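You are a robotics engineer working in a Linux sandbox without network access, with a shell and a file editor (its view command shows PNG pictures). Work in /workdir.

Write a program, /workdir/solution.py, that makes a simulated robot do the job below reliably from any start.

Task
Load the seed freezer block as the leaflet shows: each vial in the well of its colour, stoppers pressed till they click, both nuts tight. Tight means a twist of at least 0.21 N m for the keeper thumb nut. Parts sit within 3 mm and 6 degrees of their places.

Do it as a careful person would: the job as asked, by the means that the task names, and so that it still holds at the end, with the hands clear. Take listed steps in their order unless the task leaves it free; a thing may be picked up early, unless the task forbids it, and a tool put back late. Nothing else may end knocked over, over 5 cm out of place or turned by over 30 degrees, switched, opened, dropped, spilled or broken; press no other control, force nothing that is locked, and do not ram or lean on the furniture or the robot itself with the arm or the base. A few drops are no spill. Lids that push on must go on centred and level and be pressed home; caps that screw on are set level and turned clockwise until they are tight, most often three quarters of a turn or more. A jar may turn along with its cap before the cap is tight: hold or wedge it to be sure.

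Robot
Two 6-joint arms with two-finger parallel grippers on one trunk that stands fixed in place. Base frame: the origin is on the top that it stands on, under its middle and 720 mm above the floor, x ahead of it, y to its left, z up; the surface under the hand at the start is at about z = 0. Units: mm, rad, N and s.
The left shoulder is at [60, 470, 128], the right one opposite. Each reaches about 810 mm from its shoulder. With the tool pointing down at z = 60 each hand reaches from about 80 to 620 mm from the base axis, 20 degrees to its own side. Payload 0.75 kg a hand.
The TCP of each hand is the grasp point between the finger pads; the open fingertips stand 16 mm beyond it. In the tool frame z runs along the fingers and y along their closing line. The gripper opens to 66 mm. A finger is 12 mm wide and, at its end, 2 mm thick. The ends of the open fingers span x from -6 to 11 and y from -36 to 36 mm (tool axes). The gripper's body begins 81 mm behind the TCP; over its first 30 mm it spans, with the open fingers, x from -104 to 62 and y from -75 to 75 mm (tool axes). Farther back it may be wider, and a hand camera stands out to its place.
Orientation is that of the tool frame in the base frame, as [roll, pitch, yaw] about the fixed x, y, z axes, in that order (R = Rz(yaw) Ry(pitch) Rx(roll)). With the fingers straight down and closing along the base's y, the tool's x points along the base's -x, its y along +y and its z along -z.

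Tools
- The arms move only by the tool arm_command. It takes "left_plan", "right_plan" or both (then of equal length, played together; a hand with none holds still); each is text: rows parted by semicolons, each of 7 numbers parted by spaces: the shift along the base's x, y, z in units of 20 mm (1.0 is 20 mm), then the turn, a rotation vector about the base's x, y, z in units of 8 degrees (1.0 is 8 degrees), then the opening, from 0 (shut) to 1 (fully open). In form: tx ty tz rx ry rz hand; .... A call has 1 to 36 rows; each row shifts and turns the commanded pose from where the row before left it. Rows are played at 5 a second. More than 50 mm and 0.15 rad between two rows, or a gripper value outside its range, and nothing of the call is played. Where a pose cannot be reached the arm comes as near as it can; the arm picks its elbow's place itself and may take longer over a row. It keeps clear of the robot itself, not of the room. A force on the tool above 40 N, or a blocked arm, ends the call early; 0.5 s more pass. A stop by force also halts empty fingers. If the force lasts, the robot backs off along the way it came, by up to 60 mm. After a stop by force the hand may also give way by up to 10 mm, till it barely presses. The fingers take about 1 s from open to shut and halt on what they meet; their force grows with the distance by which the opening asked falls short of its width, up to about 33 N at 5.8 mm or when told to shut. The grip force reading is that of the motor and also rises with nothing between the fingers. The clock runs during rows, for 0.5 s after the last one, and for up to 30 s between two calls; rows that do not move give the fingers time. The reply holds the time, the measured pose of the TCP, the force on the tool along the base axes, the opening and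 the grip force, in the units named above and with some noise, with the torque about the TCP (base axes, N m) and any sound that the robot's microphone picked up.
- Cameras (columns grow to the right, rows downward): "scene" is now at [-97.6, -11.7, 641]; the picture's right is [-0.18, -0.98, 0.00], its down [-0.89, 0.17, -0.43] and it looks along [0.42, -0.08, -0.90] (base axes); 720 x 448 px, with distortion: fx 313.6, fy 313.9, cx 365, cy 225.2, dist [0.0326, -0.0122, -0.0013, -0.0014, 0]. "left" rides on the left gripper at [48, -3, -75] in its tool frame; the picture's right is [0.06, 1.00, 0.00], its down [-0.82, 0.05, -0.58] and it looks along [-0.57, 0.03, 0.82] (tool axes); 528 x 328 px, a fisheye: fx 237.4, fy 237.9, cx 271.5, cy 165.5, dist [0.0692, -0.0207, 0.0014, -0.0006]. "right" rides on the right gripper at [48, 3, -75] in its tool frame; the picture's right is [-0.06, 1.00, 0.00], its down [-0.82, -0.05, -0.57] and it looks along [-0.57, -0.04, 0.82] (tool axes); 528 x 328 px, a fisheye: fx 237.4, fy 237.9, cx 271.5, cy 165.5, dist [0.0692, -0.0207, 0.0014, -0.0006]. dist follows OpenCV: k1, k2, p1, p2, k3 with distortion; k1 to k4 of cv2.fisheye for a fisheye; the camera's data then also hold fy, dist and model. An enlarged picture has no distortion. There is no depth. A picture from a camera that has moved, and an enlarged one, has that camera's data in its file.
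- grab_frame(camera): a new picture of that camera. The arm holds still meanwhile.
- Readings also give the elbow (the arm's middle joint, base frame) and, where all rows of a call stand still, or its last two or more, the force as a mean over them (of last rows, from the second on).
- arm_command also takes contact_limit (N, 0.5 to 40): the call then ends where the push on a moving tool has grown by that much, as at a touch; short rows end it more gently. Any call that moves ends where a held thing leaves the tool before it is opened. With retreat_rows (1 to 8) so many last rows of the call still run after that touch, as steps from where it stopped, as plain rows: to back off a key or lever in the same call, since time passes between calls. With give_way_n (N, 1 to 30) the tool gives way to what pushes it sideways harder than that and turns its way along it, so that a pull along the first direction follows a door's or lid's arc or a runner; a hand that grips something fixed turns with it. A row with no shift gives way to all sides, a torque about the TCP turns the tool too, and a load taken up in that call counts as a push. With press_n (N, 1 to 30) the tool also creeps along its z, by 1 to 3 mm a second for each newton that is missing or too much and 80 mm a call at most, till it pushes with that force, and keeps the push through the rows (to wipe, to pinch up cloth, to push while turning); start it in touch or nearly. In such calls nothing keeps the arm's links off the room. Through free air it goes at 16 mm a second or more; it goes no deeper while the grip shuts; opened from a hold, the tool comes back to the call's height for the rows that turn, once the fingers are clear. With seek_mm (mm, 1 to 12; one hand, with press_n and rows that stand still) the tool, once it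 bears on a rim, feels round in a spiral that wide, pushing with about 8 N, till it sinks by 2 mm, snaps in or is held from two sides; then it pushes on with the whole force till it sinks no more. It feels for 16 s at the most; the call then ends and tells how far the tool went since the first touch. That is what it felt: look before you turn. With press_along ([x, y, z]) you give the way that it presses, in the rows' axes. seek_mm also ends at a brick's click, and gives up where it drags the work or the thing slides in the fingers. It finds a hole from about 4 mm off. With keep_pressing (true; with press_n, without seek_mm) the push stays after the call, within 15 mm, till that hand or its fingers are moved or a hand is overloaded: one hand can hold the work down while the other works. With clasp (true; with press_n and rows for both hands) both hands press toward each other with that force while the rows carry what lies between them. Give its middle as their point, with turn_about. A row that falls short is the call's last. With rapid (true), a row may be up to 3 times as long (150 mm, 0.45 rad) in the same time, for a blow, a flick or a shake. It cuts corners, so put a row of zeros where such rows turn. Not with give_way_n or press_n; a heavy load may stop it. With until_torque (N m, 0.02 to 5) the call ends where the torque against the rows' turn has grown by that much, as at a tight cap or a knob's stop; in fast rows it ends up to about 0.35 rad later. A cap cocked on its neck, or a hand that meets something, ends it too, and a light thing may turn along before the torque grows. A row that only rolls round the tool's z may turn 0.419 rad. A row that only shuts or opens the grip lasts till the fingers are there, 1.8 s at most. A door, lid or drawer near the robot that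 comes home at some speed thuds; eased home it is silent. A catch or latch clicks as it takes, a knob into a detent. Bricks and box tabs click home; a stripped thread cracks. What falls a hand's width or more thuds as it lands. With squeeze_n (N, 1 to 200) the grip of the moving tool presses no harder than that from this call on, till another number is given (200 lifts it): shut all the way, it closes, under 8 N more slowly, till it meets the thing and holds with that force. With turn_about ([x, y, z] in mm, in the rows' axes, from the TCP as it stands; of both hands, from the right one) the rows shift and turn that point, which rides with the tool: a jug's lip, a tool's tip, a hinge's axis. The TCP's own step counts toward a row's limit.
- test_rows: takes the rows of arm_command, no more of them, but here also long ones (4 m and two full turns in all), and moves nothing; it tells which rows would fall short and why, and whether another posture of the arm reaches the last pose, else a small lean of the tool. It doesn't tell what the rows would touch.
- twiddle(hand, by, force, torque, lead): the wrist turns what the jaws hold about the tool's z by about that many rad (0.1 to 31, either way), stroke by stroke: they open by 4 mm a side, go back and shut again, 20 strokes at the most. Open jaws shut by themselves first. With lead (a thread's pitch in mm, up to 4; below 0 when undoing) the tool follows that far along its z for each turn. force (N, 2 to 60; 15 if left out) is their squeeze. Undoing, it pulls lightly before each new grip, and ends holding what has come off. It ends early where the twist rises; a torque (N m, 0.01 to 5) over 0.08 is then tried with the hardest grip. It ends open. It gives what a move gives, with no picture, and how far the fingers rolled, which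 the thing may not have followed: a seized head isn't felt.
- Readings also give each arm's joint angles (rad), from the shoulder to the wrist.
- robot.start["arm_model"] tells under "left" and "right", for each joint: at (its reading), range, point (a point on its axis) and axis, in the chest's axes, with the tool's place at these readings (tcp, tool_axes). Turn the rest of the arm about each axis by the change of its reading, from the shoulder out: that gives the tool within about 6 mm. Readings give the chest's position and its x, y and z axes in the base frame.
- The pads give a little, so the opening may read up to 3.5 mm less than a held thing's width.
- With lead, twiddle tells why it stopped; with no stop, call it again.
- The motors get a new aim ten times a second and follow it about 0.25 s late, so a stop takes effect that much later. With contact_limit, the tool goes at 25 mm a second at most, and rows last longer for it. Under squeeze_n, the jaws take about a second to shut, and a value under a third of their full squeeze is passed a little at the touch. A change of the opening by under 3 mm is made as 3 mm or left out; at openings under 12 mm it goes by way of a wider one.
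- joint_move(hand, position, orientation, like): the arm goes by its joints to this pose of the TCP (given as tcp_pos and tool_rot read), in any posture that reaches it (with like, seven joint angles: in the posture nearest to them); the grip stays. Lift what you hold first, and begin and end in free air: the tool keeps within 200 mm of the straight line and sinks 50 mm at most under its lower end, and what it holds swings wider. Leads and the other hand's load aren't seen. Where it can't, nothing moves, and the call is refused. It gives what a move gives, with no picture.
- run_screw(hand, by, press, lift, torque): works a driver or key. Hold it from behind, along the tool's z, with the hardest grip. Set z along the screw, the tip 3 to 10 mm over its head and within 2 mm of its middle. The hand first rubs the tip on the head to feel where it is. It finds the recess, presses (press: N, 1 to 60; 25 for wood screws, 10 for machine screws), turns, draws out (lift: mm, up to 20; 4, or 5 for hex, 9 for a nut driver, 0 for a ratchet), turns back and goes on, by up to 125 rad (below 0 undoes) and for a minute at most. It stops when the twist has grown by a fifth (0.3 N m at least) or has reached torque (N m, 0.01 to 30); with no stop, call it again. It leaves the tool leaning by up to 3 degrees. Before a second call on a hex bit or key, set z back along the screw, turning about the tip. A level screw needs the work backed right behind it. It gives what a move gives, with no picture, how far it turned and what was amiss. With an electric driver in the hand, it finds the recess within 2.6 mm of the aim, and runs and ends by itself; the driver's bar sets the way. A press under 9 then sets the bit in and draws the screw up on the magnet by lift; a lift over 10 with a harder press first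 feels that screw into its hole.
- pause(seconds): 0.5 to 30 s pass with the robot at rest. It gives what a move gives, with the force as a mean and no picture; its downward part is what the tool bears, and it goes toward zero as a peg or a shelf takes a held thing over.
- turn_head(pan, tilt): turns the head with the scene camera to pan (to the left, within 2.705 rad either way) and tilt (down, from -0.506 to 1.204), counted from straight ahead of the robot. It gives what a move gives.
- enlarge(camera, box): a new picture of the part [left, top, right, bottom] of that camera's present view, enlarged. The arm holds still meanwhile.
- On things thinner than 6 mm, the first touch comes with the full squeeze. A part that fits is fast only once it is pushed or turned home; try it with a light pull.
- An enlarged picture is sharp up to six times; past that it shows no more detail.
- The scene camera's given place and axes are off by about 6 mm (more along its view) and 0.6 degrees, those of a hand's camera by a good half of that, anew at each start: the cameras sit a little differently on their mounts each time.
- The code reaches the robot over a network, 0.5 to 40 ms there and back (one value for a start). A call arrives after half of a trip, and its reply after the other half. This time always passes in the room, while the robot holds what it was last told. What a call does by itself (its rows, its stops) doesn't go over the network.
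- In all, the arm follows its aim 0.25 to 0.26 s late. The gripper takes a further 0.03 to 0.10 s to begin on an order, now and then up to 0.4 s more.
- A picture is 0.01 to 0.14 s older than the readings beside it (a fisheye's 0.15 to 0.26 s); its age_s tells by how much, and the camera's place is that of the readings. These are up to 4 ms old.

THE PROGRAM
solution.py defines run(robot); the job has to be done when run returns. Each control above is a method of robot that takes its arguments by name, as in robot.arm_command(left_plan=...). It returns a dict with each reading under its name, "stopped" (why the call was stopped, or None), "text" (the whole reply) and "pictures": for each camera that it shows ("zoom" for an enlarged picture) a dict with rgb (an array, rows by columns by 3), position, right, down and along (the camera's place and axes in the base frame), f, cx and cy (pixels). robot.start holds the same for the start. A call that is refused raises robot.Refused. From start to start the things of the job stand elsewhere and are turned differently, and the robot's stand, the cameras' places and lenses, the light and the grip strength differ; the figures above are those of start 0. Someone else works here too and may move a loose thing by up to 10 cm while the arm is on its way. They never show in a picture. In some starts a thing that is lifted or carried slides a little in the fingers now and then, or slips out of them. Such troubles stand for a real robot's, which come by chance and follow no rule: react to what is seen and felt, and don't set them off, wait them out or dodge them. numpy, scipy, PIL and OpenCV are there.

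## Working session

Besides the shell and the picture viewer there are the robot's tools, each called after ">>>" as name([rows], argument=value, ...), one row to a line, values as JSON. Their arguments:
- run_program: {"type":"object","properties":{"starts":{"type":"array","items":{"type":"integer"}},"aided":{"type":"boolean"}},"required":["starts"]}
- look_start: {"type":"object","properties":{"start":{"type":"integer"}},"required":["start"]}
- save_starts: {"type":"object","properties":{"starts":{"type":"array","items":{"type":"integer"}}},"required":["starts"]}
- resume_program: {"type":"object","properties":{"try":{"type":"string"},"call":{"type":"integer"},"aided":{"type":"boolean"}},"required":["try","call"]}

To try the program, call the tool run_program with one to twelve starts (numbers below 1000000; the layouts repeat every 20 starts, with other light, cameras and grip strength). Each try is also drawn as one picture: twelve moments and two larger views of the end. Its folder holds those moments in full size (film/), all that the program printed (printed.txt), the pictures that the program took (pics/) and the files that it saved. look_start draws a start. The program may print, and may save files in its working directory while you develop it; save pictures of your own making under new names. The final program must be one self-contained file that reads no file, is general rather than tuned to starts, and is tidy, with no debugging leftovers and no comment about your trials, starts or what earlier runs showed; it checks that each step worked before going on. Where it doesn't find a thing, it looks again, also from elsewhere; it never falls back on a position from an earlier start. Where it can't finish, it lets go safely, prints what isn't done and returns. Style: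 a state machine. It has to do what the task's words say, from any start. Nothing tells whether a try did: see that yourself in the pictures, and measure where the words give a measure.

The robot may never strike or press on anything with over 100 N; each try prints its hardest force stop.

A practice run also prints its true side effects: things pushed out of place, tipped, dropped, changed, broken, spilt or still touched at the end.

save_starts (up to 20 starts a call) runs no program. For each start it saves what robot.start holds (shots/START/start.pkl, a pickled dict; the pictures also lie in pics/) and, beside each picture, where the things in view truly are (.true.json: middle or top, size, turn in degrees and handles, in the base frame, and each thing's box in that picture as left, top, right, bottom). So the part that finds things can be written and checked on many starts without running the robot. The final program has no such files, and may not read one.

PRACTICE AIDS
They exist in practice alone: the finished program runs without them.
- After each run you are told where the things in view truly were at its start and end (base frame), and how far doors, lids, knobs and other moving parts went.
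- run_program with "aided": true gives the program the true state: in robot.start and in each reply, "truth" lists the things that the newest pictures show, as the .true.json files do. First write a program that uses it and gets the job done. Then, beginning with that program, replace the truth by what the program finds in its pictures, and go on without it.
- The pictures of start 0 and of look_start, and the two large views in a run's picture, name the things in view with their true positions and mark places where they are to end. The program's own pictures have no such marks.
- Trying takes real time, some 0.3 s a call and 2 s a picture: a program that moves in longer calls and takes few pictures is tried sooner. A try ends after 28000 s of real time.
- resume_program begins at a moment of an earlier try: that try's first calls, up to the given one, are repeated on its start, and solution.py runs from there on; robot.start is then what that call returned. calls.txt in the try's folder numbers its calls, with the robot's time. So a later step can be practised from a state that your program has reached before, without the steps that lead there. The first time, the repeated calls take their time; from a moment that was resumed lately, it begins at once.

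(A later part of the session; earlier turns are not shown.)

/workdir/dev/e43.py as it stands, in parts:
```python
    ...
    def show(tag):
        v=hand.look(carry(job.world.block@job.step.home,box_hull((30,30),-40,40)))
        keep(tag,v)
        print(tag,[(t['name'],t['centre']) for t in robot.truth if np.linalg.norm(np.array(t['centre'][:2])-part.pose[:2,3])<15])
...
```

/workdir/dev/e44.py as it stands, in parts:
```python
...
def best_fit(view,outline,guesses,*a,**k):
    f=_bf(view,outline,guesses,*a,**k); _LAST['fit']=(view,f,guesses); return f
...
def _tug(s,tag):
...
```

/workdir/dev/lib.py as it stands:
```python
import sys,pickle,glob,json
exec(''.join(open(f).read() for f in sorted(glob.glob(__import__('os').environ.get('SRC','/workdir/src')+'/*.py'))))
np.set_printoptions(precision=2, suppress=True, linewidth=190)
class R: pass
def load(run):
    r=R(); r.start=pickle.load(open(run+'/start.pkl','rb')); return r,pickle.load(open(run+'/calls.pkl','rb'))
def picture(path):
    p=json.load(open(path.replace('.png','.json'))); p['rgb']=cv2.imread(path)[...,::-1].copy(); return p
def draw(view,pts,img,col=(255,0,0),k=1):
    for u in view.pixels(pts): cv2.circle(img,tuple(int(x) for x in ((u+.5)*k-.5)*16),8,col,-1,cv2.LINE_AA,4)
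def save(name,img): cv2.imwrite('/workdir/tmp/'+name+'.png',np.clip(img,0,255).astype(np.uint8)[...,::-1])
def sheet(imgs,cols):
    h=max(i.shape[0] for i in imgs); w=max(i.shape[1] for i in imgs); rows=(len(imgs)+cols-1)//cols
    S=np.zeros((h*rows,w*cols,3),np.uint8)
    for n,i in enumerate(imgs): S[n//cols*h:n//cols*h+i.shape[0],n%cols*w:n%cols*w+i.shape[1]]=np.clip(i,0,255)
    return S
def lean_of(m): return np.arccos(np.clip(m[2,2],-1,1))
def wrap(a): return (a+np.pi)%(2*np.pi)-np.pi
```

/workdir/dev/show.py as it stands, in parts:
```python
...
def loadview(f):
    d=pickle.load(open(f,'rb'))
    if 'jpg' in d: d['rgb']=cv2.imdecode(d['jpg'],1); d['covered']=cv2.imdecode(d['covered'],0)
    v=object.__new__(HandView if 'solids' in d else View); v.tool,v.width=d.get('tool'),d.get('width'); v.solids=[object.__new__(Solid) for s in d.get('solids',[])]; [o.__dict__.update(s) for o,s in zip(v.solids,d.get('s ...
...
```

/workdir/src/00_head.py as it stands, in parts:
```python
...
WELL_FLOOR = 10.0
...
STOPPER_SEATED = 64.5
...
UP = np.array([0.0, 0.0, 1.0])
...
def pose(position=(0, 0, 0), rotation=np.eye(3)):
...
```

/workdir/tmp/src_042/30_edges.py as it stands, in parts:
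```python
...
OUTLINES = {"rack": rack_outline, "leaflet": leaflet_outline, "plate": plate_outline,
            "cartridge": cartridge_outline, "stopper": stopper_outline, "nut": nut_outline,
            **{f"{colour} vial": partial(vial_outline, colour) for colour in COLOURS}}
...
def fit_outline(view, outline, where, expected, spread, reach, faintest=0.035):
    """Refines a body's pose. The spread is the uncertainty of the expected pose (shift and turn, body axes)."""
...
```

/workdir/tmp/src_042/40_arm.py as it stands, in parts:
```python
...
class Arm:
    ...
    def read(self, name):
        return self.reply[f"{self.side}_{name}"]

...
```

>>> run_program(starts=[2,4,8,9,12,15,17,18], aided=true)

```text
start 2: the program ran to its end; ended at 642 s after 548 calls; force stops 0; side effects: none; picture: runs/044_start2/film.png
truly, at the start (base frame, mm): seed freezer block middle [379.0, 124.0, 50.0], turned 174.0 degrees; seed vial middle [202.0, 287.0, 31.0], turned 97.0 degrees; seed vial middle [379.0, 1.0, 31.0], turned -102.0 degrees; seed vial middle [583.0, 108.0, 31.0], turned -102.0 degrees; seed vial middle [517.0, 451.0, 31.0], turned -82.0 degrees; seed vial middle [469.0, 243.0, 31.0], turned -81.0 degrees; seed vial middle [629.0, 314.0, 31.0], turned -49.0 degrees; seed vial middle [557.0, 293.0, 31.0], turned -78.0 degrees; silica gel cartridge middle [556.0, 397.0, 36.0], turned 8.0 degrees; keeper plate middle [485.0, -216.0, 12.0], turned 74.0 degrees; stopper middle [462.0, -29.0, 10.0], turned -164.0 degrees; stopper middle [225.0, 13.0, 10.0], turned -127.0 degrees; stopper middle [143.0, 66.0, 10.0], turned -156.0 degrees; stopper middle [368.0, -138.0, 10.0], turned 166.0 degrees; stopper middle [235.0, -102.0, 10.0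], turned 72.0 degrees; stopper middle [309.0, -155.0, 10.0], turned 146.0 degrees
truly, at the end (base frame, mm): seed freezer block middle [379.0, 124.0, 50.0], turned 174.0 degrees; seed vial middle [451.0, 141.0, 41.0], turned 75.0 degrees; seed vial middle [405.0, 145.0, 41.0], turned -91.0 degrees; seed vial middle [360.0, 151.0, 41.0], turned -107.0 degrees; seed vial middle [312.0, 156.0, 41.0], turned -128.0 degrees; seed vial middle [445.0, 92.0, 41.0], turned -81.0 degrees; seed vial middle [399.0, 98.0, 41.0], turned -94.0 degrees; seed vial middle [354.0, 103.0, 41.0], turned -73.0 degrees; silica gel cartridge middle [308.0, 108.0, 46.0], turned -21.0 degrees; keeper plate middle [485.0, -216.0, 12.0], turned 74.0 degrees; stopper middle [399.0, 98.0, 74.0], turned -156.0 degrees; stopper middle [445.0, 92.0, 74.0], turned -109.0 degrees; stopper middle [354.0, 103.0, 74.0], turned -132.0 degrees; stopper middle [312.0, 156.0, 74.0], turned 41.0 degrees; stopper middle [451.0, 141.0, 74.0], turned 103.0 degrees; stopper middle [360.0, 151.0, 74.0], turned -40.0 degrees

start 4: the program ran to its end; ended at 695 s after 566 calls; force stops 0; side effects: none; picture: runs/044_start4/film.png
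truly, at the start (base frame, mm): seed freezer block middle [375.0, 76.0, 50.0], turned 172.0 degrees; seed vial middle [276.0, 424.0, 31.0], turned 120.0 degrees; seed vial middle [157.0, 88.0, 31.0], turned -83.0 degrees; seed vial middle [167.0, 245.0, 31.0], turned -173.0 degrees; seed vial middle [559.0, 123.0, 31.0], turned 15.0 degrees; seed vial middle [568.0, 223.0, 31.0], turned -105.0 degrees; seed vial middle [209.0, 82.0, 31.0], turned 33.0 degrees; seed vial middle [489.0, 253.0, 31.0], turned 0.0 degrees; silica gel cartridge middle [573.0, 282.0, 36.0], turned -164.0 degrees; keeper plate middle [559.0, -351.0, 12.0], turned 163.0 degrees; stopper middle [311.0, -285.0, 10.0], turned -115.0 degrees; stopper middle [230.0, -134.0, 10.0], turned -29.0 degrees; stopper middle [223.0, -77.0, 10.0], turned 143.0 degrees; stopper middle [329.0, -192.0, 10.0], turned 109.0 degrees; stopper middle [551.0, -86.0, 10.0], turned 38.0 degrees; stopper middle [455.0, -95.0, 10.0], turned 35.0 degrees
truly, at the end (base frame, mm): seed freezer block middle [375.0, 76.0, 50.0], turned 172.0 degrees; seed vial middle [447.0, 91.0, 41.0], turned 50.0 degrees; seed vial middle [402.0, 97.0, 41.0], turned -61.0 degrees; seed vial middle [356.0, 104.0, 41.0], turned -158.0 degrees; seed vial middle [310.0, 109.0, 41.0], turned -41.0 degrees; seed vial middle [440.0, 43.0, 41.0], turned -143.0 degrees; seed vial middle [395.0, 49.0, 41.0], turned 54.0 degrees; seed vial middle [349.0, 56.0, 41.0], turned -23.0 degrees; silica gel cartridge middle [303.0, 62.0, 47.0], turned 50.0 degrees; keeper plate middle [559.0, -351.0, 12.0], turned 163.0 degrees; stopper middle [310.0, 109.0, 74.0], turned 51.0 degrees; stopper middle [402.0, 97.0, 74.0], turned 1.0 degrees; stopper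 middle [395.0, 49.0, 74.0], turned 166.0 degrees; stopper middle [447.0, 91.0, 74.0], turned -102.0 degrees; stopper middle [356.0, 104.0, 74.0], turned 60.0 degrees; stopper middle [440.0, 43.0, 74.0], turned 40.0 degrees

start 8: the program ran to its end; ended at 686 s after 575 calls; force stops 0; side effects: none; picture: runs/044_start8/film.png
truly, at the start (base frame, mm): seed freezer block middle [189.0, -10.0, 50.0], turned 114.0 degrees; seed vial middle [554.0, 127.0, 31.0], turned -8.0 degrees; seed vial middle [343.0, 48.0, 31.0], turned -82.0 degrees; seed vial middle [533.0, 56.0, 31.0], turned -76.0 degrees; seed vial middle [348.0, 96.0, 31.0], turned -158.0 degrees; seed vial middle [462.0, 370.0, 31.0], turned -63.0 degrees; seed vial middle [464.0, 310.0, 31.0], turned -163.0 degrees; seed vial middle [520.0, 222.0, 31.0], turned 156.0 degrees; silica gel cartridge middle [398.0, 346.0, 36.0], turned -11.0 degrees; keeper plate middle [526.0, -153.0, 12.0], turned 98.0 degrees; stopper middle [392.0, -103.0, 10.0], turned 140.0 degrees; stopper middle [233.0, -264.0, 10.0], turned -68.0 degrees; stopper middle [428.0, -429.0, 10.0], turned -35.0 degrees; stopper middle [380.0, -284.0, 10.0], turned -92.0 degrees; stopper middle [514.0, -365.0, 10.0], turned -129.0 degrees; stopper middle [137.0, -209.0, 10.0], turned -85.0 degrees
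truly, at the end (base frame, mm): seed freezer block middle [189.0, -10.0, 50.0], turned 114.0 degrees; seed vial middle [240.0, -63.0, 41.0], turned -66.0 degrees; seed vial middle [221.0, -21.0, 41.0], turned -104.0 degrees; seed vial middle [202.0, 20.0, 41.0], turned -128.0 degrees; seed vial middle [183.0, 63.0, 41.0], turned -82.0 degrees; seed vial middle [196.0, -82.0, 41.0], turned -121.0 degrees; seed vial middle [177.0, -41.0, 41.0], turned 140.0 degrees; seed vial middle [158.0, 1.0, 41.0], turned 104.0 degrees; silica gel cartridge middle [139.0, 43.0, 46.0], turned -71.0 degrees; keeper plate middle [526.0, -153.0, 12.0], turned 98.0 degrees; stopper middle [177.0, -41.0, 74.0], turned 172.0 degrees; stopper middle [196.0, -82.0, 74.0], turned -43.0 degrees; stopper middle [202.0, 20.0, 74.0], turned 34.0 degrees; stopper middle [240.0, -63.0, 74.0], turned -24.0 degrees; stopper middle [221.0, -21.0, 74.0], turned -67.0 degrees; stopper middle [183.0, 63.0, 74.0], turned -86.0 degrees
While fitting the pink vial's stopper: the stopper isn't where it was

start 9: the program ran to its end; ended at 626 s after 521 calls; force stops 0; side effects: none; picture: runs/044_start9/film.png
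truly, at the start (base frame, mm): seed freezer block middle [370.0, 89.0, 50.0], turned -81.0 degrees; seed vial middle [274.0, 285.0, 31.0], turned -155.0 degrees; seed vial middle [128.0, 275.0, 31.0], turned -124.0 degrees; seed vial middle [509.0, 492.0, 31.0], turned 139.0 degrees; seed vial middle [580.0, 357.0, 31.0], turned 108.0 degrees; seed vial middle [162.0, 105.0, 31.0], turned -98.0 degrees; seed vial middle [519.0, 80.0, 31.0], turned 35.0 degrees; seed vial middle [350.0, 513.0, 31.0], turned -155.0 degrees; silica gel cartridge middle [442.0, 404.0, 36.0], turned -82.0 degrees; keeper plate middle [489.0, -256.0, 12.0], turned -47.0 degrees; stopper middle [518.0, -16.0, 10.0], turned -89.0 degrees; stopper middle [193.0, -163.0, 10.0], turned 22.0 degrees; stopper middle [307.0, -92.0, 10.0], turned -42.0 degrees; stopper middle [253.0, 34.0, 10.0], turned -46.0 degrees; stopper middle [242.0, 156.0, 10.0], turned 144.0 degrees; stopper middle [538.0, -79.0, 10.0], turned -109.0 degrees
truly, at the end (base frame, mm): seed freezer block middle [370.0, 89.0, 50.0], turned -81.0 degrees; seed vial middle [335.0, 153.0, 41.0], turned -78.0 degrees; seed vial middle [342.0, 108.0, 41.0], turned -168.0 degrees; seed vial middle [350.0, 62.0, 41.0], turned 82.0 degrees; seed vial middle [356.0, 17.0, 41.0], turned 49.0 degrees; seed vial middle [382.0, 160.0, 41.0], turned -67.0 degrees; seed vial middle [390.0, 116.0, 41.0], turned -23.0 degrees; seed vial middle [397.0, 70.0, 41.0], turned 155.0 degrees; silica gel cartridge middle [404.0, 25.0, 46.0], turned -110.0 degrees; keeper plate middle [489.0, -256.0, 12.0], turned -47.0 degrees; stopper middle [356.0, 17.0, 74.0], turned -89.0 degrees; stopper middle [350.0, 62.0, 74.0], turned 161.0 degrees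; stopper middle [335.0, 153.0, 74.0], turned -33.0 degrees; stopper middle [382.0, 160.0, 74.0], turned -23.0 degrees; stopper middle [390.0, 116.0, 74.0], turned 158.0 degrees; stopper middle [342.0, 108.0, 74.0], turned -86.0 degrees
While fitting the orange vial's stopper: the stopper isn't where it was

start 12: the program ran to its end; ended at 691 s after 567 calls; force stops 0; side effects: none; picture: runs/044_start12/film.png
truly, at the start (base frame, mm): seed freezer block middle [378.0, -23.0, 50.0], turned -96.0 degrees; seed vial middle [459.0, 322.0, 31.0], turned -106.0 degrees; seed vial middle [463.0, 167.0, 31.0], turned 41.0 degrees; seed vial middle [478.0, -124.0, 31.0], turned 83.0 degrees; seed vial middle [169.0, 92.0, 31.0], turned -142.0 degrees; seed vial middle [253.0, -127.0, 31.0], turned -77.0 degrees; seed vial middle [457.0, 224.0, 31.0], turned 146.0 degrees; seed vial middle [253.0, 141.0, 31.0], turned -70.0 degrees; silica gel cartridge middle [384.0, 412.0, 36.0], turned -82.0 degrees; keeper plate middle [521.0, -302.0, 12.0], turned -92.0 degrees; stopper middle [216.0, -376.0, 10.0], turned -9.0 degrees; stopper middle [429.0, -223.0, 10.0], turned 106.0 degrees; stopper middle [146.0, -27.0, 10.0], turned 158.0 degrees; stopper middle [302.0, -301.0, 10.0], turned -102.0 degrees; stopper middle [508.0, -78.0, 10.0], turned 141.0 degrees; stopper middle [185.0, -131.0, 10.0], turned -84.0 degrees
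truly, at the end (base frame, mm): seed freezer block middle [378.0, -23.0, 50.0], turned -96.0 degrees; seed vial middle [361.0, 49.0, 41.0], turned -67.0 degrees; seed vial middle [357.0, 3.0, 41.0], turned -25.0 degrees; seed vial middle [352.0, -43.0, 41.0], turned 84.0 degrees; seed vial middle [347.0, -88.0, 41.0], turned -80.0 degrees; seed vial middle [409.0, 43.0, 41.0], turned -83.0 degrees; seed vial middle [404.0, -2.0, 41.0], turned -56.0 degrees; seed vial middle [399.0, -47.0, 41.0], turned -89.0 degrees; silica gel cartridge middle [395.0, -94.0, 46.0], turned 10.0 degrees; keeper plate middle [521.0, -302.0, 12.0], turned -92.0 degrees; stopper middle [352.0, -43.0, 74.0], turned 16.0 degrees; stopper middle [404.0, -2.0, 74.0], turned 122.0 degrees; stopper middle [361.0, 49.0, 74.0], turned -178.0 degrees; stopper middle [357.0, 3.0, 74.0], turned -55.0 degrees; stopper middle [347.0, -88.0, 74.0], turned 143.0 degrees; stopper middle [399.0, -47.0, 74.0], turned -105.0 degrees
While fitting the blue vial's stopper: the stopper isn't where it was

start 15: the program ran to its end; ended at 723 s after 584 calls; force stops 0; side effects: none; picture: runs/044_start15/film.png
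truly, at the start (base frame, mm): seed freezer block middle [375.0, -22.0, 50.0], turned 0.0 degrees; seed vial middle [424.0, 324.0, 31.0], turned 131.0 degrees; seed vial middle [388.0, 142.0, 31.0], turned -123.0 degrees; seed vial middle [477.0, 113.0, 31.0], turned 7.0 degrees; seed vial middle [472.0, 328.0, 31.0], turned -166.0 degrees; seed vial middle [480.0, 68.0, 31.0], turned 1.0 degrees; seed vial middle [309.0, 433.0, 31.0], turned -100.0 degrees; seed vial middle [156.0, 40.0, 31.0], turned 43.0 degrees; silica gel cartridge middle [371.0, 81.0, 36.0], turned 92.0 degrees; keeper plate middle [496.0, -288.0, 12.0], turned 5.0 degrees; stopper middle [123.0, -63.0, 10.0], turned 31.0 degrees; stopper middle [118.0, -113.0, 10.0], turned 174.0 degrees; stopper middle [337.0, -180.0, 10.0], turned 134.0 degrees; stopper middle [305.0, -370.0, 10.0], turned 72.0 degrees; stopper middle [337.0, 129.0, 10.0], turned 61.0 degrees; stopper middle [463.0, -181.0, 10.0], turned 33.0 degrees
truly, at the end (base frame, mm): seed freezer block middle [375.0, -22.0, 50.0], turned 0.0 degrees; seed vial middle [306.0, -46.0, 41.0], turned 86.0 degrees; seed vial middle [351.0, -45.0, 41.0], turned 168.0 degrees; seed vial middle [398.0, -46.0, 41.0], turned -37.0 degrees; seed vial middle [444.0, -47.0, 41.0], turned 88.0 degrees; seed vial middle [306.0, 2.0, 41.0], turned -23.0 degrees; seed vial middle [352.0, 2.0, 41.0], turned -109.0 degrees; seed vial middle [399.0, 2.0, 41.0], turned -23.0 degrees; silica gel cartridge middle [444.0, 1.0, 46.0], turned 114.0 degrees; keeper plate middle [496.0, -288.0, 12.0], turned 5.0 degrees; stopper middle [444.0, -47.0, 74.0], turned -1.0 degrees; stopper middle [306.0, -46.0, 74.0], turned 159.0 degrees; stopper middle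 [352.0, 2.0, 74.0], turned 160.0 degrees; stopper middle [398.0, -46.0, 74.0], turned 72.0 degrees; stopper middle [306.0, 2.0, 74.0], turned 55.0 degrees; stopper middle [399.0, 2.0, 74.0], turned 31.0 degrees
While fitting the orange vial's stopper: the stopper isn't where it was

start 17: the program ran to its end; ended at 679 s after 568 calls; force stops 0; side effects: none; picture: runs/044_start17/film.png
truly, at the start (base frame, mm): seed freezer block middle [263.0, 54.0, 50.0], turned -94.0 degrees; seed vial middle [284.0, 313.0, 37.0], turned -132.0 degrees; seed vial middle [468.0, 224.0, 31.0], turned 104.0 degrees; seed vial middle [109.0, 303.0, 31.0], turned 22.0 degrees; seed vial middle [188.0, 333.0, 31.0], turned 17.0 degrees; seed vial middle [461.0, 361.0, 31.0], turned -156.0 degrees; seed vial middle [440.0, -66.0, 31.0], turned -31.0 degrees; seed vial middle [403.0, 81.0, 31.0], turned -50.0 degrees; silica gel cartridge middle [406.0, 134.0, 36.0], turned -167.0 degrees; keeper plate middle [477.0, -346.0, 12.0], turned 92.0 degrees; stopper middle [112.0, 49.0, 10.0], turned -67.0 degrees; stopper middle [306.0, -229.0, 10.0], turned 21.0 degrees; stopper middle [317.0, -141.0, 10.0], turned -11.0 degrees; stopper middle [488.0, 125.0, 10.0], turned 1.0 degrees; stopper middle [98.0, -20.0, 10.0], turned 141.0 degrees; stopper middle [452.0, -16.0, 10.0], turned 130.0 degrees
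truly, at the end (base frame, mm): seed freezer block middle [263.0, 54.0, 50.0], turned -94.0 degrees; seed vial middle [244.0, 124.0, 41.0], turned -68.0 degrees; seed vial middle [241.0, 79.0, 41.0], turned 100.0 degrees; seed vial middle [238.0, 34.0, 41.0], turned 97.0 degrees; seed vial middle [234.0, -13.0, 41.0], turned -75.0 degrees; seed vial middle [291.0, 122.0, 41.0], turned 162.0 degrees; seed vial middle [289.0, 75.0, 41.0], turned -19.0 degrees; seed vial middle [285.0, 31.0, 41.0], turned -60.0 degrees; silica gel cartridge middle [282.0, -16.0, 46.0], turned 165.0 degrees; keeper plate middle [477.0, -346.0, 12.0], turned 92.0 degrees; stopper middle [291.0, 122.0, 74.0], turned -41.0 degrees; stopper middle [238.0, 34.0, 74.0], turned 47.0 degrees; stopper middle [285.0, 31.0, 74.0], turned 8.0 degrees; stopper middle [244.0, 124.0, 74.0], turned -17.0 degrees; stopper middle [241.0, 79.0, 74.0], turned 123.0 degrees; stopper middle [234.0, -13.0, 74.0], turned 149.0 degrees

start 18: the program ran to its end; ended at 689 s after 562 calls; force stops 0; side effects: none; picture: runs/044_start18/film.png
truly, at the start (base frame, mm): seed freezer block middle [150.0, -29.0, 50.0], turned -84.0 degrees; seed vial middle [336.0, 179.0, 31.0], turned -138.0 degrees; seed vial middle [138.0, 315.0, 31.0], turned -148.0 degrees; seed vial middle [488.0, 413.0, 31.0], turned 43.0 degrees; seed vial middle [387.0, 410.0, 31.0], turned 162.0 degrees; seed vial middle [454.0, 21.0, 31.0], turned 77.0 degrees; seed vial middle [535.0, 245.0, 31.0], turned -97.0 degrees; seed vial middle [275.0, -18.0, 31.0], turned -127.0 degrees; silica gel cartridge middle [352.0, 61.0, 36.0], turned 17.0 degrees; keeper plate middle [446.0, -206.0, 12.0], turned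 101.0 degrees; stopper middle [287.0, -94.0, 10.0], turned -81.0 degrees; stopper middle [100.0, -239.0, 10.0], turned 36.0 degrees; stopper middle [66.0, -305.0, 10.0], turned 114.0 degrees; stopper middle [329.0, -18.0, 10.0], turned 64.0 degrees; stopper middle [258.0, -339.0, 10.0], turned -97.0 degrees; stopper middle [379.0, -40.0, 10.0], turned -106.0 degrees
truly, at the end (base frame, mm): seed freezer block middle [150.0, -29.0, 50.0], turned -84.0 degrees; seed vial middle [119.0, 38.0, 41.0], turned -51.0 degrees; seed vial middle [123.0, -8.0, 41.0], turned -149.0 degrees; seed vial middle [128.0, -54.0, 41.0], turned -18.0 degrees; seed vial middle [133.0, -100.0, 41.0], turned 114.0 degrees; seed vial middle [167.0, 42.0, 41.0], turned 36.0 degrees; seed vial middle [172.0, -4.0, 41.0], turned 126.0 degrees; seed vial middle [175.0, -50.0, 41.0], turned -115.0 degrees; silica gel cartridge middle [181.0, -96.0, 46.0], turned -7.0 degrees; keeper plate middle [446.0, -206.0, 12.0], turned 101.0 degrees; stopper middle [167.0, 42.0, 74.0], turned -61.0 degrees; stopper middle [175.0, -50.0, 74.0], turned 34.0 degrees; stopper middle [123.0, -8.0, 74.0], turned 104.0 degrees; stopper middle [172.0, -4.0, 74.0], turned 84.0 degrees; stopper middle [128.0, -54.0, 74.0], turned -45.0 degrees; stopper middle [133.0, -100.0, 74.0], turned -86.0 degrees
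```

```bash
cd /workdir; grep -h TUG runs/044_start*/dbg.txt | sed 's/^\[[0-9]*\] //' | awk '{$NF="";print}' | sed -E 's/ ([0-9]+)\.0 load z/ \1/' | awk '{v=$NF; $NF=(v>45?"up":"down"); print}' | sort | uniq -c; grep -h "back at" runs/044_start*/dbg.txt | awk '{print $4}' | sort -n | sed -n '1p;50p;$p'
```

```text
      1 TUG after snap False down
      5 TUG after snap False up
     50 TUG after snap True up
     40 TUG before False down
      1 TUG before True up
      2 TUG before snap True up
63.9
65.0
71.5
```

```bash
cd /workdir && grep -H "TUG after snap False\|TUG before  True" runs/044_start*/dbg.txt | cut -c1-120; f=$(grep -l "TUG after snap False 4" runs/044_start*/dbg.txt); echo $f; grep -B22 -A10 "TUG after snap False 4" $f | cut -c1-190; echo; f=$(grep -l "TUG before  True" runs/044_start*/dbg.txt);  grep -B8 -A10 "TUG before  True" $f | cut -c1-190; grep -H -B2 -A8 "back at \(6[7-9]\|7\)" runs/044_start*/dbg.txt | cut -c1-190
```

```text
runs/044_start12/dbg.txt:[423] TUG after snap False 50.0 load z 73.6
runs/044_start15/dbg.txt:[455] TUG after snap False 46.0 load z 69.9
runs/044_start2/dbg.txt:[454] TUG after snap False 48.0 load z 71.9
runs/044_start2/dbg.txt:[485] TUG before  True 48.0 load z 73.0
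runs/044_start4/dbg.txt:[291] TUG after snap False 44.0 load z 67.3
runs/044_start8/dbg.txt:[350] TUG after snap False 51.0 load z 73.8
runs/044_start8/dbg.txt:[445] TUG after snap False 51.0 load z 74.5
runs/044_start15/dbg.txt runs/044_start2/dbg.txt runs/044_start4/dbg.txt
runs/044_start15/dbg.txt-[429]   find stopper off [ 0.15  0.31  0.7  -0.  ] at [401.71  -1.2   65.2 ] 0.90 153 truth [399.   2.  74.] 0 
runs/044_start15/dbg.txt-[429] == choose the red vial's stopper t=560 cpu 41 real 597
runs/044_start15/dbg.txt-[429]   plan right 0.8 tilt 0.00 [ 119.98 -114.11    9.58] 
runs/044_start15/dbg.txt-[429] == approach the red vial's stopper t=560 cpu 41 real 598
runs/044_start15/dbg.txt-[432]   scan 7 -> 7  
runs/044_start15/dbg.txt-[432] == grasp the red vial's stopper t=565 cpu 41 real 601
runs/044_start15/dbg.txt-[434]   find stopper off [-0.    1.04  1.55 -0.  ] at [ 121.31 -112.75    1.56] 0.93 161 truth [ 118. -113.   10.] 0 
runs/044_start15/dbg.txt-[438]   settled [ 0.19  0.24 -1.14] q [ 1.41  0.43  1.8  -0.02  0.91  0.02]
runs/044_start15/dbg.txt-[439]   find stopper off [-0.27  0.19  0.06  0.  ] at [ 121.04 -112.56    1.62] 0.97 168 truth [ 118. -113.   10.] 0 
runs/044_start15/dbg.txt-[442]   load stopper chg [ 1.25 -0.05 -1.7   0.65 -0.67] grip pt [ 2.14 -0.21  9.4 ] lean 0.9 z 120.4 0.91 156 w 22.9
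runs/044_start15/dbg.txt-[442] == carry the red vial's stopper t=576 cpu 42 real 611
runs/044_start15/dbg.txt-[444]   load stopper chg [-0.12 -0.08  0.06 -0.3   0.16] grip pt [ 2.22 -0.22  9.33] lean 0.4 z 127.9 0.78 135 w 22.9
runs/044_start15/dbg.txt-[444] == insert the red vial's stopper t=579 cpu 42 real 616
runs/044_start15/dbg.txt-[446]   block right 4 [ 0.25  1.26 -0.36 -0.11 -0.05 -0.01] 0.94 147
runs/044_start15/dbg.txt-[447]   load stopper chg [-0.95  0.02  1.71 -0.1   0.88] grip pt [ 2.96 -0.18  7.63] lean 0.9 z 87.1 0.89 153 w 23.7
runs/044_start15/dbg.txt-[448]   settled [-0.03  0.44  0.37] q [ 1.05  0.71  1.07 -0.02  1.36 -0.07]
runs/044_start15/dbg.txt-[449]   push -0.5 3 miss [-0.18 -0.07 -2.97] load [309.26 -47.42  66.15] F [8.8, 14.6, 7.9] tq 0.01 q6 -0.07 
runs/044_start15/dbg.txt-[450]   push -1.5 2 miss [0.43 0.33 1.53] load [309.9  -46.92  64.63] F [-1.1, -0.4, 13.5] tq 0.04 q6 -0.07 snap
runs/044_start15/dbg.txt-[451]   load stopper chg [-0.24  0.01  0.26 -0.04  0.66] grip pt [ 3.04 -0.16  7.37] lean 0.3 z 64.9 0.92 159 w 24.1
runs/044_start15/dbg.txt-[451] == press the red vial's stopper t=585 cpu 43 real 628
runs/044_start15/dbg.txt-[452]   push 0.0 1 miss [0. 0. 0.] load [309.77 -47.12  64.89] F [4.8, 9.3, 12.9] tq -0.04 q6 -0.07 snap
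runs/044_start15/dbg.txt-[454]   load stopper chg [-0.08 -0.04 -0.01 -0.13  0.39] grip pt [ 3.03 -0.17  7.38] lean 1.1 z 69.9 0.92 159 w 24.1
runs/044_start15/dbg.txt:[455] TUG after snap False 46.0 load z 69.9
runs/044_start15/dbg.txt-[457]   push -1.5 2 miss [-0.22 -0.23  1.36] load [309.31 -47.7   64.85] F [4.2, 7.0, 3.1] tq -0.03 q6 -0.07 snap
runs/044_start15/dbg.txt-[457]   back at 64.9
runs/044_start15/dbg.txt-[457] == release the red vial's stopper t=590 cpu 43 real 637
runs/044_start15/dbg.txt-[459] == check the red vial's stopper t=592 cpu 43 real 639
runs/044_start15/dbg.txt-[460]   find stopper off [-0.33 -0.29  1.22  0.  ] at [309.12 -47.83  65.72] 0.96 166 truth [306. -46.  74.] 0 
runs/044_start15/dbg.txt-[460] == choose the blue vial's stopper t=592 cpu 43 real 640
runs/044_start15/dbg.txt-[460]   plan right 0.9 tilt 0.00 [ 261.9  -309.81    9.56] 
runs/044_start15/dbg.txt-[460] == approach the blue vial's stopper t=592 cpu 44 real 641
runs/044_start15/dbg.txt-[463]   scan 6 -> 6  
runs/044_start15/dbg.txt-[463] == grasp the blue vial's stopper t=598 cpu 44 real 645
--
runs/044_start2/dbg.txt-[428]   load stopper chg [ 0.69 -0.19  2.11 -0.47  0.43] grip pt [ 3.54 -0.07  9.02] lean 1.5 z 115.2 0.81 126 w 22.8
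runs/044_start2/dbg.txt-[428] == carry the blue vial's stopper t=517 cpu 37 real 583
runs/044_start2/dbg.txt-[431]   load stopper chg [-0.63  0.01  0.21  0.34  0.41] grip pt [ 3.85 -0.15  8.54] lean 0.6 z 124.0 0.85 133 w 22.8
runs/044_start2/dbg.txt-[431] == insert the blue vial's stopper t=522 cpu 37 real 589
runs/044_start2/dbg.txt-[433]   block left 4 [-0.23  0.47  0.35 -0.07 -0.02  0.24] 0.98 270
runs/044_start2/dbg.txt-[434]   load stopper chg [ 0.52 -0.13 -0.23 -0.32 -0.39] grip pt [ 3.64 -0.2   8.97] lean 0.9 z 89.1 0.77 120 w 22.8
runs/044_start2/dbg.txt-[437]   settled [-0.39  0.04 -1.31] q [-0.81  0.34  1.78  0.38  0.47 -0.6 ]
runs/044_start2/dbg.txt-[438]   push -0.5 2 miss [-0.09 -0.22 -0.36] load [404.35 145.85  69.51] F [-1.1, -1.0, 5.7] tq -0.07 q6 -0.61 
runs/044_start2/dbg.txt-[439]   push -1.5 2 miss [ 0.13 -1.    1.81] load [404.61 145.03  65.69] F [-2.4, 0.2, 12.8] tq 0.08 q6 -0.62 
runs/044_start2/dbg.txt-[440]   load stopper chg [-0.04  0.06  0.13  0.54 -0.29] grip pt [ 3.66 -0.27  8.8 ] lean 0.7 z 65.8 0.95 124 w 23.8
runs/044_start2/dbg.txt-[442]   load stopper chg [-1.33 -0.19  0.51  0.01  0.57] grip pt [ 4.33 -0.46  7.69] lean 1.0 z 74.0 0.94 147 w 23.8
runs/044_start2/dbg.txt-[443] TUG before  False 41.0 load z 74.0
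runs/044_start2/dbg.txt-[445]   push -1.5 4 miss [ 2.37 -2.51  8.66] load [407.14 143.19  72.2 ] F [0.5, -2.3, 14.4] tq 0.03 q6 -0.60 
runs/044_start2/dbg.txt-[446]   push -3.5 4 miss [ 1.76 -3.12  8.37] load [406.58 142.69  71.9 ] F [0.0, -0.8, 15.5] tq -0.04 q6 -0.60 
runs/044_start2/dbg.txt-[447]   push -6.0 4 miss [ 1.88 -2.61  7.97] load [406.68 143.24  71.5 ] F [1.9, -4.4, 18.5] tq -0.04 q6 -0.60 
runs/044_start2/dbg.txt-[447]   back at 71.5
runs/044_start2/dbg.txt-[447] == press the blue vial's stopper t=537 cpu 38 real 612
runs/044_start2/dbg.txt-[448]   press 6 F [-2.1, 0.2, 11.9] at [406.33 143.5   71.16] 
runs/044_start2/dbg.txt-[449]   press 10 F [-2.2, 0.1, 17.4] at [404.18 146.39  65.77] 
runs/044_start2/dbg.txt-[450]   press 14 F [-8.0, 5.6, 24.9] at [404.18 145.71  63.15] snap
runs/044_start2/dbg.txt-[451]   push 0.0 1 miss [-0.01  0.05  0.36] load [404.15 145.73  63.52] F [-1.0, -1.2, 5.0] tq -0.14 q6 -0.60 snap
runs/044_start2/dbg.txt-[453]   load stopper chg [-0.56  0.03  1.12  0.08  1.91] grip pt [ 3.75 -0.46  6.74] lean 2.1 z 71.9 0.92 143 w 23.8
runs/044_start2/dbg.txt:[454] TUG after snap False 48.0 load z 71.9
runs/044_start2/dbg.txt-[456]   push -1.5 3 miss [-0.14  0.45  1.89] load [404.27 146.5   65.39] F [-4.0, 2.2, 7.8] tq 0.12 q6 -0.69 snap
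runs/044_start2/dbg.txt-[456]   back at 65.4
runs/044_start2/dbg.txt-[456] == release the blue vial's stopper t=545 cpu 38 real 630
runs/044_start2/dbg.txt-[458] == check the blue vial's stopper t=548 cpu 38 real 634
runs/044_start2/dbg.txt-[459]   find stopper off [ 0.63 -0.36  0.06 -0.  ] at [403.83 146.58  64.56] 0.88 121 truth [405. 145.  74.] 0 
runs/044_start2/dbg.txt-[459] == choose the yellow vial's stopper t=548 cpu 39 real 635
runs/044_start2/dbg.txt-[459]   plan left 2.3 tilt 0.42 [ 159.65 -130.75    9.56] 
runs/044_start2/dbg.txt-[459] == approach the yellow vial's stopper t=548 cpu 39 real 636
runs/044_start2/dbg.txt-[462]   scan 5 -> 5  
runs/044_start2/dbg.txt-[462] == grasp the yellow vial's stopper t=555 cpu 39 real 641
--
runs/044_start4/dbg.txt-[260]   find stopper off [-0.55  0.18  0.09  0.  ] at [456.17 -97.19   0.1 ] 0.85 138 truth [455. -95.  10.] 0 
runs/044_start4/dbg.txt-[263]   settled [ 0.19  0.24 -0.44] q [ 0.76  0.69  1.48  0.03  0.46 -0.08]
runs/044_start4/dbg.txt-[264]   find stopper off [ 0.04  0.03 -0.17  0.  ] at [456.21 -97.16  -0.07] 0.84 133 truth [455. -95.  10.] 0 
runs/044_start4/dbg.txt-[267]   load stopper chg [-0.04  0.03  0.19  0.13  0.78] grip pt [ 3.25 -0.    8.54] lean 1.4 z 121.0 0.80 127 w 22.8
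runs/044_start4/dbg.txt-[267] == carry the purple vial's stopper t=356 cpu 26 real 349
runs/044_start4/dbg.txt-[269]   load stopper chg [ 0.35 -0.01 -0.16 -0.01 -0.18] grip pt [ 3.07 -0.01  8.84] lean 0.6 z 129.2 0.78 124 w 22.8
runs/044_start4/dbg.txt-[269] == insert the purple vial's stopper t=358 cpu 26 real 354
runs/044_start4/dbg.txt-[271]   block right 4 [ 0.31 -0.93 -0.39 -0.09 -0.    0.15] 0.99 269
runs/044_start4/dbg.txt-[272]   load stopper chg [-1.32  0.07  0.67  0.05  0.39] grip pt [3.79 0.05 7.64] lean 0.6 z 86.3 0.91 144 w 23.5
runs/044_start4/dbg.txt-[277]   settled [ 0.73 -0.24 -0.67] q [ 0.95  0.9   0.84 -0.05  0.86  0.04]
runs/044_start4/dbg.txt-[278]   push -0.5 3 miss [-0.31 -1.11 -1.58] load [441.62  40.6   67.48] F [-7.9, -12.0, -0.2] tq -0.01 q6 0.05 
runs/044_start4/dbg.txt-[279]   push -1.5 2 miss [-0.25  0.34  2.41] load [441.75  42.2   65.48] F [5.3, 7.6, 9.7] tq 0.06 q6 0.05 
runs/044_start4/dbg.txt-[280]   push -3.5 1 miss [0.16 0.32 2.2 ] load [442.19  42.24  65.27] F [2.8, 3.2, 13.0] tq -0.03 q6 0.06 
runs/044_start4/dbg.txt-[281]   load stopper chg [ 0.86 -0.06 -0.34  0.   -0.63] grip pt [ 3.36 -0.01  8.29] lean 1.0 z 64.9 0.94 123 w 24.0
runs/044_start4/dbg.txt-[283]   load stopper chg [-1.2   0.1   0.53  0.09  0.78] grip pt [3.97 0.07 7.32] lean 0.2 z 79.9 0.93 147 w 24.0
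runs/044_start4/dbg.txt-[284] TUG before  False 41.0 load z 79.9
runs/044_start4/dbg.txt-[286]   push -1.5 2 miss [ 0.27 -0.36  1.73] load [442.29  41.69  65.23] F [10.5, 14.6, 12.7] tq -0.08 q6 0.06 
runs/044_start4/dbg.txt-[286]   back at 65.2
runs/044_start4/dbg.txt-[286] == press the purple vial's stopper t=373 cpu 27 real 379
runs/044_start4/dbg.txt-[287]   press 6 F [3.9, 6.2, 14.0] at [441.    40.69  64.24] snap
runs/044_start4/dbg.txt-[288]   push 0.0 1 miss [ 0.   -0.1   0.01] load [440.97  40.62  64.25] F [11.8, 15.3, 9.0] tq -0.01 q6 0.06 snap
runs/044_start4/dbg.txt-[290]   load stopper chg [ 0.3   0.1   0.    0.04 -0.92] grip pt [3.91 0.15 7.35] lean 0.8 z 67.3 0.94 142 w 24.0
runs/044_start4/dbg.txt:[291] TUG after snap False 44.0 load z 67.3
runs/044_start4/dbg.txt-[293]   push -1.5 4 miss [1.24 1.53 1.53] load [443.12  43.43  65.03] F [-19.1, -24.4, 0.0] tq -0.00 q6 0.05 snap
runs/044_start4/dbg.txt-[293]   back at 65.0
runs/044_start4/dbg.txt-[293] == release the purple vial's stopper t=379 cpu 28 real 391
runs/044_start4/dbg.txt-[295] == check the purple vial's stopper t=382 cpu 28 real 395
runs/044_start4/dbg.txt-[296]   find stopper off [-0.41  0.8   0.21  0.  ] at [442.27  41.07  64.71] 0.94 139 truth [440.  43.  74.] 0 
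runs/044_start4/dbg.txt-[296] == choose the orange vial's stopper t=382 cpu 28 real 396
runs/044_start4/dbg.txt-[298]   plan left 1.4 tilt 0.15 [224.32 -77.26   9.54] 
runs/044_start4/dbg.txt-[298] == approach the orange vial's stopper t=390 cpu 28 real 402
runs/044_start4/dbg.txt-[300]   scan 9 -> 9  
runs/044_start4/dbg.txt-[300] == grasp the orange vial's stopper t=397 cpu 29 real 407

[471] == insert the yellow vial's stopper t=567 cpu 40 real 656
[473]   block left 4 [-0.06  0.18 -0.26  0.01  0.09 -0.02] 0.95 289
[474]   load stopper chg [ 0.5   0.29 -0.19  1.14 -0.46] grip pt [ 1.96 -0.27  8.03] lean 1.5 z 87.4 0.96 152 w 23.4
[479]   settled [-0.38 -0.07 -1.89] q [-0.77  0.29  1.78 -0.13  0.65  0.21]
[480]   push -0.5 2 miss [-1.76  0.72 -0.64] load [356.8  151.85  68.56] F [1.9, -2.2, 6.8] tq -0.07 q6 0.23 
[481]   push -1.5 2 miss [-0.3   0.35  2.17] load [358.47 151.38  65.38] F [1.2, -2.4, 12.1] tq -0.09 q6 0.24 
[482]   load stopper chg [ 0.02 -0.03  0.09 -0.03 -0.23] grip pt [ 1.95 -0.29  7.94] lean 0.7 z 65.5 0.94 126 w 24.1
[484]   load stopper chg [-0.33 -0.1   0.15 -0.19  0.16] grip pt [ 2.15 -0.33  7.68] lean 0.3 z 73.0 0.92 146 w 24.1
[485] TUG before  True 48.0 load z 73.0
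[487]   push -1.5 3 miss [ 0.83 -0.32  3.01] load [359.75 150.64  66.52] F [0.7, -0.7, 11.3] tq -0.01 q6 0.24 
[488]   push -3.5 2 miss [-0.47  0.78  1.49] load [358.25 151.86  64.99] F [-6.0, 6.5, 8.7] tq 0.03 q6 0.24 snap
[488]   back at 65.0
[488] == press the yellow vial's stopper t=581 cpu 41 real 680
[489]   push 0.0 1 miss [-0.07  0.21  0.01] load [358.14 152.08  65.  ] F [-3.1, 4.0, -0.1] tq 0.07 q6 0.23 snap
[491]   load stopper chg [-0.38  0.01  0.12  0.14  0.49] grip pt [ 2.34 -0.36  7.47] lean 1.2 z 74.9 0.92 145 w 24.1
[492] TUG after snap True 51.0 load z 74.9
[494]   push -1.5 3 miss [-0.41  0.92  1.34] load [358.33 152.05  64.83] F [-1.4, 0.2, 9.6] tq -0.03 q6 0.23 snap
[494]   back at 64.8
[494] == release the yellow vial's stopper t=586 cpu 41 real 689
runs/044_start2/dbg.txt-[446]   push -3.5 4 miss [ 1.76 -3.12  8.37] load [406.58 142.69  71.9 ] F [0.0, -0.8, 15.5] tq -0.04 q6 -0.60 
runs/044_start2/dbg.txt-[447]   push -6.0 4 miss [ 1.88 -2.61  7.97] load [406.68 143.24  71.5 ] F [1.9, -4.4, 18.5] tq -0.04 q6 -0.60 
runs/044_start2/dbg.txt:[447]   back at 71.5
runs/044_start2/dbg.txt-[447] == press the blue vial's stopper t=537 cpu 38 real 612
runs/044_start2/dbg.txt-[448]   press 6 F [-2.1, 0.2, 11.9] at [406.33 143.5   71.16] 
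runs/044_start2/dbg.txt-[449]   press 10 F [-2.2, 0.1, 17.4] at [404.18 146.39  65.77] 
runs/044_start2/dbg.txt-[450]   press 14 F [-8.0, 5.6, 24.9] at [404.18 145.71  63.15] snap
runs/044_start2/dbg.txt-[451]   push 0.0 1 miss [-0.01  0.05  0.36] load [404.15 145.73  63.52] F [-1.0, -1.2, 5.0] tq -0.14 q6 -0.60 snap
runs/044_start2/dbg.txt-[453]   load stopper chg [-0.56  0.03  1.12  0.08  1.91] grip pt [ 3.75 -0.46  6.74] lean 2.1 z 71.9 0.92 143 w 23.8
runs/044_start2/dbg.txt-[454] TUG after snap False 48.0 load z 71.9
runs/044_start2/dbg.txt-[456]   push -1.5 3 miss [-0.14  0.45  1.89] load [404.27 146.5   65.39] F [-4.0, 2.2, 7.8] tq 0.12 q6 -0.69 snap
```

```bash
cd /workdir && cat > dev/t44.py <<'E'
exec(open('/workdir/dev/show.py').read().split("if __name__")[0])
import glob
rows=[]
for f in sorted(glob.glob('runs/044_start*/v_*_tug.pkl')):
    v,d=loadview(f); v.rgb=cv2.GaussianBlur(v.rgb,(0,0),.01)
    poses=d['down'],d['load']@pose((WELL_FLOOR-STOPPER_SEATED)*UP)
    out=[]
    for spread,reach in(([.7,.7,.7,.01,.01,.001],4),([1,1,.7,.02,.02,.001],8)):
        a,b=(fit_outline(v,OUTLINES[d['kind']],w,w,spread,reach) for w in poses); out+=[a.merit,b.merit]
    a,b=(best_fit(v,OUTLINES[d['kind']],w,2,[1,1,.7,.02,.02,.001]) for w in poses); out+=[a.merit,b.merit,a.share,b.share]
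    rise=d['load'][2,3]-64.5; up=d['truth'][0][2]>43
    rows.append((up,rise,d['tilt'],*out,d['kind'],f[5:]))
for up in(False,True):
    R=[r for r in rows if r[0]==up and r[1]>7]
    for k in(3,5,7): print(up,k,np.sort([(r[k+1]+.5)/(r[k]+.5) for r in R])[[0,1,2,3,4,len(R)//2,-5,-4,-3,-2,-1]])
for r in rows:
    q=(r[8]+.5)/(r[7]+.5)
    if r[1]>7 and ((r[0] and q<1.5) or (not r[0] and q>.8)): print(r[0],np.array(r[1:11]),r[11:])
E
python3 dev/t44.py
```

```text
False 3 [0.09 0.1  0.1  0.11 0.12 0.19 0.36 0.38 0.41 0.44 0.55]
False 5 [0.09 0.09 0.12 0.12 0.13 0.21 0.47 0.52 0.54 0.61 0.72]
False 7 [0.1  0.11 0.16 0.16 0.16 0.36 0.52 0.52 0.56 0.72 0.77]
True 3 [1.02 1.07 1.12 1.16 1.17 2.11 4.61 4.66 5.08 5.49 6.67]
True 5 [0.77 0.98 1.08 1.1  1.16 2.31 4.08 4.16 4.24 4.3  4.63]
True 7 [0.75 0.92 1.01 1.07 1.08 1.87 3.59 3.6  3.88 4.29 4.5 ]
True [ 9.11  0.    4.11 20.98 18.1  21.38 18.39 21.39  0.69  0.77] ('red vial', '044_start12/v_0423_tug.pkl')
True [ 7.87  0.    4.49 24.83 21.64 25.18 21.95 25.14  0.77  0.76] ('yellow vial', '044_start12/v_0525_tug.pkl')
True [ 7.11  0.3   6.11 14.64  5.72 16.82 14.85 17.6   0.61  0.72] ('pink vial', '044_start15/v_0424_tug.pkl')
True [ 7.74  0.   17.3  18.53 17.35 18.75 17.26 19.56  0.74  0.84] ('blue vial', '044_start15/v_0494_tug.pkl')
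True [11.42  0.15  6.94 25.48  8.41 25.58 17.35 25.39  0.51  0.76] ('yellow vial', '044_start15/v_0532_tug.pkl')
True [11.88  0.    2.42 11.54  2.35 11.6   9.96 11.96  0.56  0.73] ('purple vial', '044_start17/v_0319_tug.pkl')
True [12.05 -0.15  5.22  9.24 12.29  9.33 12.36  9.18  0.81  0.83] ('blue vial', '044_start17/v_0482_tug.pkl')
True [ 9.77  0.    5.59 12.33  6.76 13.06  8.42 12.81  0.47  0.69] ('pink vial', '044_start18/v_0386_tug.pkl')
True [ 9.11  0.    3.97 12.96  5.94 13.11 12.55 13.42  0.61  0.64] ('red vial', '044_start18/v_0432_tug.pkl')
True [10.64  0.    8.77 18.06  9.32 18.22 14.86 18.11  0.67  0.78] ('blue vial', '044_start18/v_0479_tug.pkl')
True [ 7.53  0.15  4.68 12.25  9.79 15.   10.78 14.67  0.58  0.74] ('purple vial', '044_start2/v_0293_tug.pkl')
True [ 9.67  0.    4.81  9.25  8.96  9.93  9.53 11.08  0.67  0.67] ('pink vial', '044_start2/v_0375_tug.pkl')
True [ 8.51  0.42 11.85 20.07 11.71 32.11 24.15 33.6   0.56  0.76] ('yellow vial', '044_start2/v_0485_tug.pkl')
True [ 8.46  0.62  5.59  8.07  5.35 10.05  5.56  8.41  0.41  0.61] ('green vial', '044_start2/v_0543_tug.pkl')
True [9.41 0.   4.91 7.55 6.28 9.82 8.84 8.13 0.57 0.5 ] ('pink vial', '044_start4/v_0368_tug.pkl')
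True [ 8.88  0.    2.69 14.21 11.39 14.63 11.6  14.43  0.64  0.78] ('purple vial', '044_start8/v_0310_tug.pkl')
True [ 9.32  0.   18.83 21.89 18.58 21.9  18.98 21.85  0.7   0.78] ('orange vial', '044_start8/v_0350_tug.pkl')
True [ 9.99  0.    3.67 17.3  13.66 17.78 12.97 17.85  0.57  0.78] ('red vial', '044_start8/v_0445_tug.pkl')
True [ 9.94  0.    9.41 14.87 15.06 14.79 15.17 15.35  0.79  0.76] ('blue vial', '044_start8/v_0486_tug.pkl')
True [13.94  0.    4.32 17.12  4.71 17.54 14.15 17.48  0.67  0.74] ('yellow vial', '044_start8/v_0529_tug.pkl')
True [ 9.49  0.    3.85  9.93  3.94 10.69 10.07 10.87  0.64  0.64] ('purple vial', '044_start9/v_0282_tug.pkl')
True [ 7.57  0.    3.87 17.57 14.87 17.29 15.45 17.63  0.73  0.76] ('orange vial', '044_start9/v_0333_tug.pkl')
```

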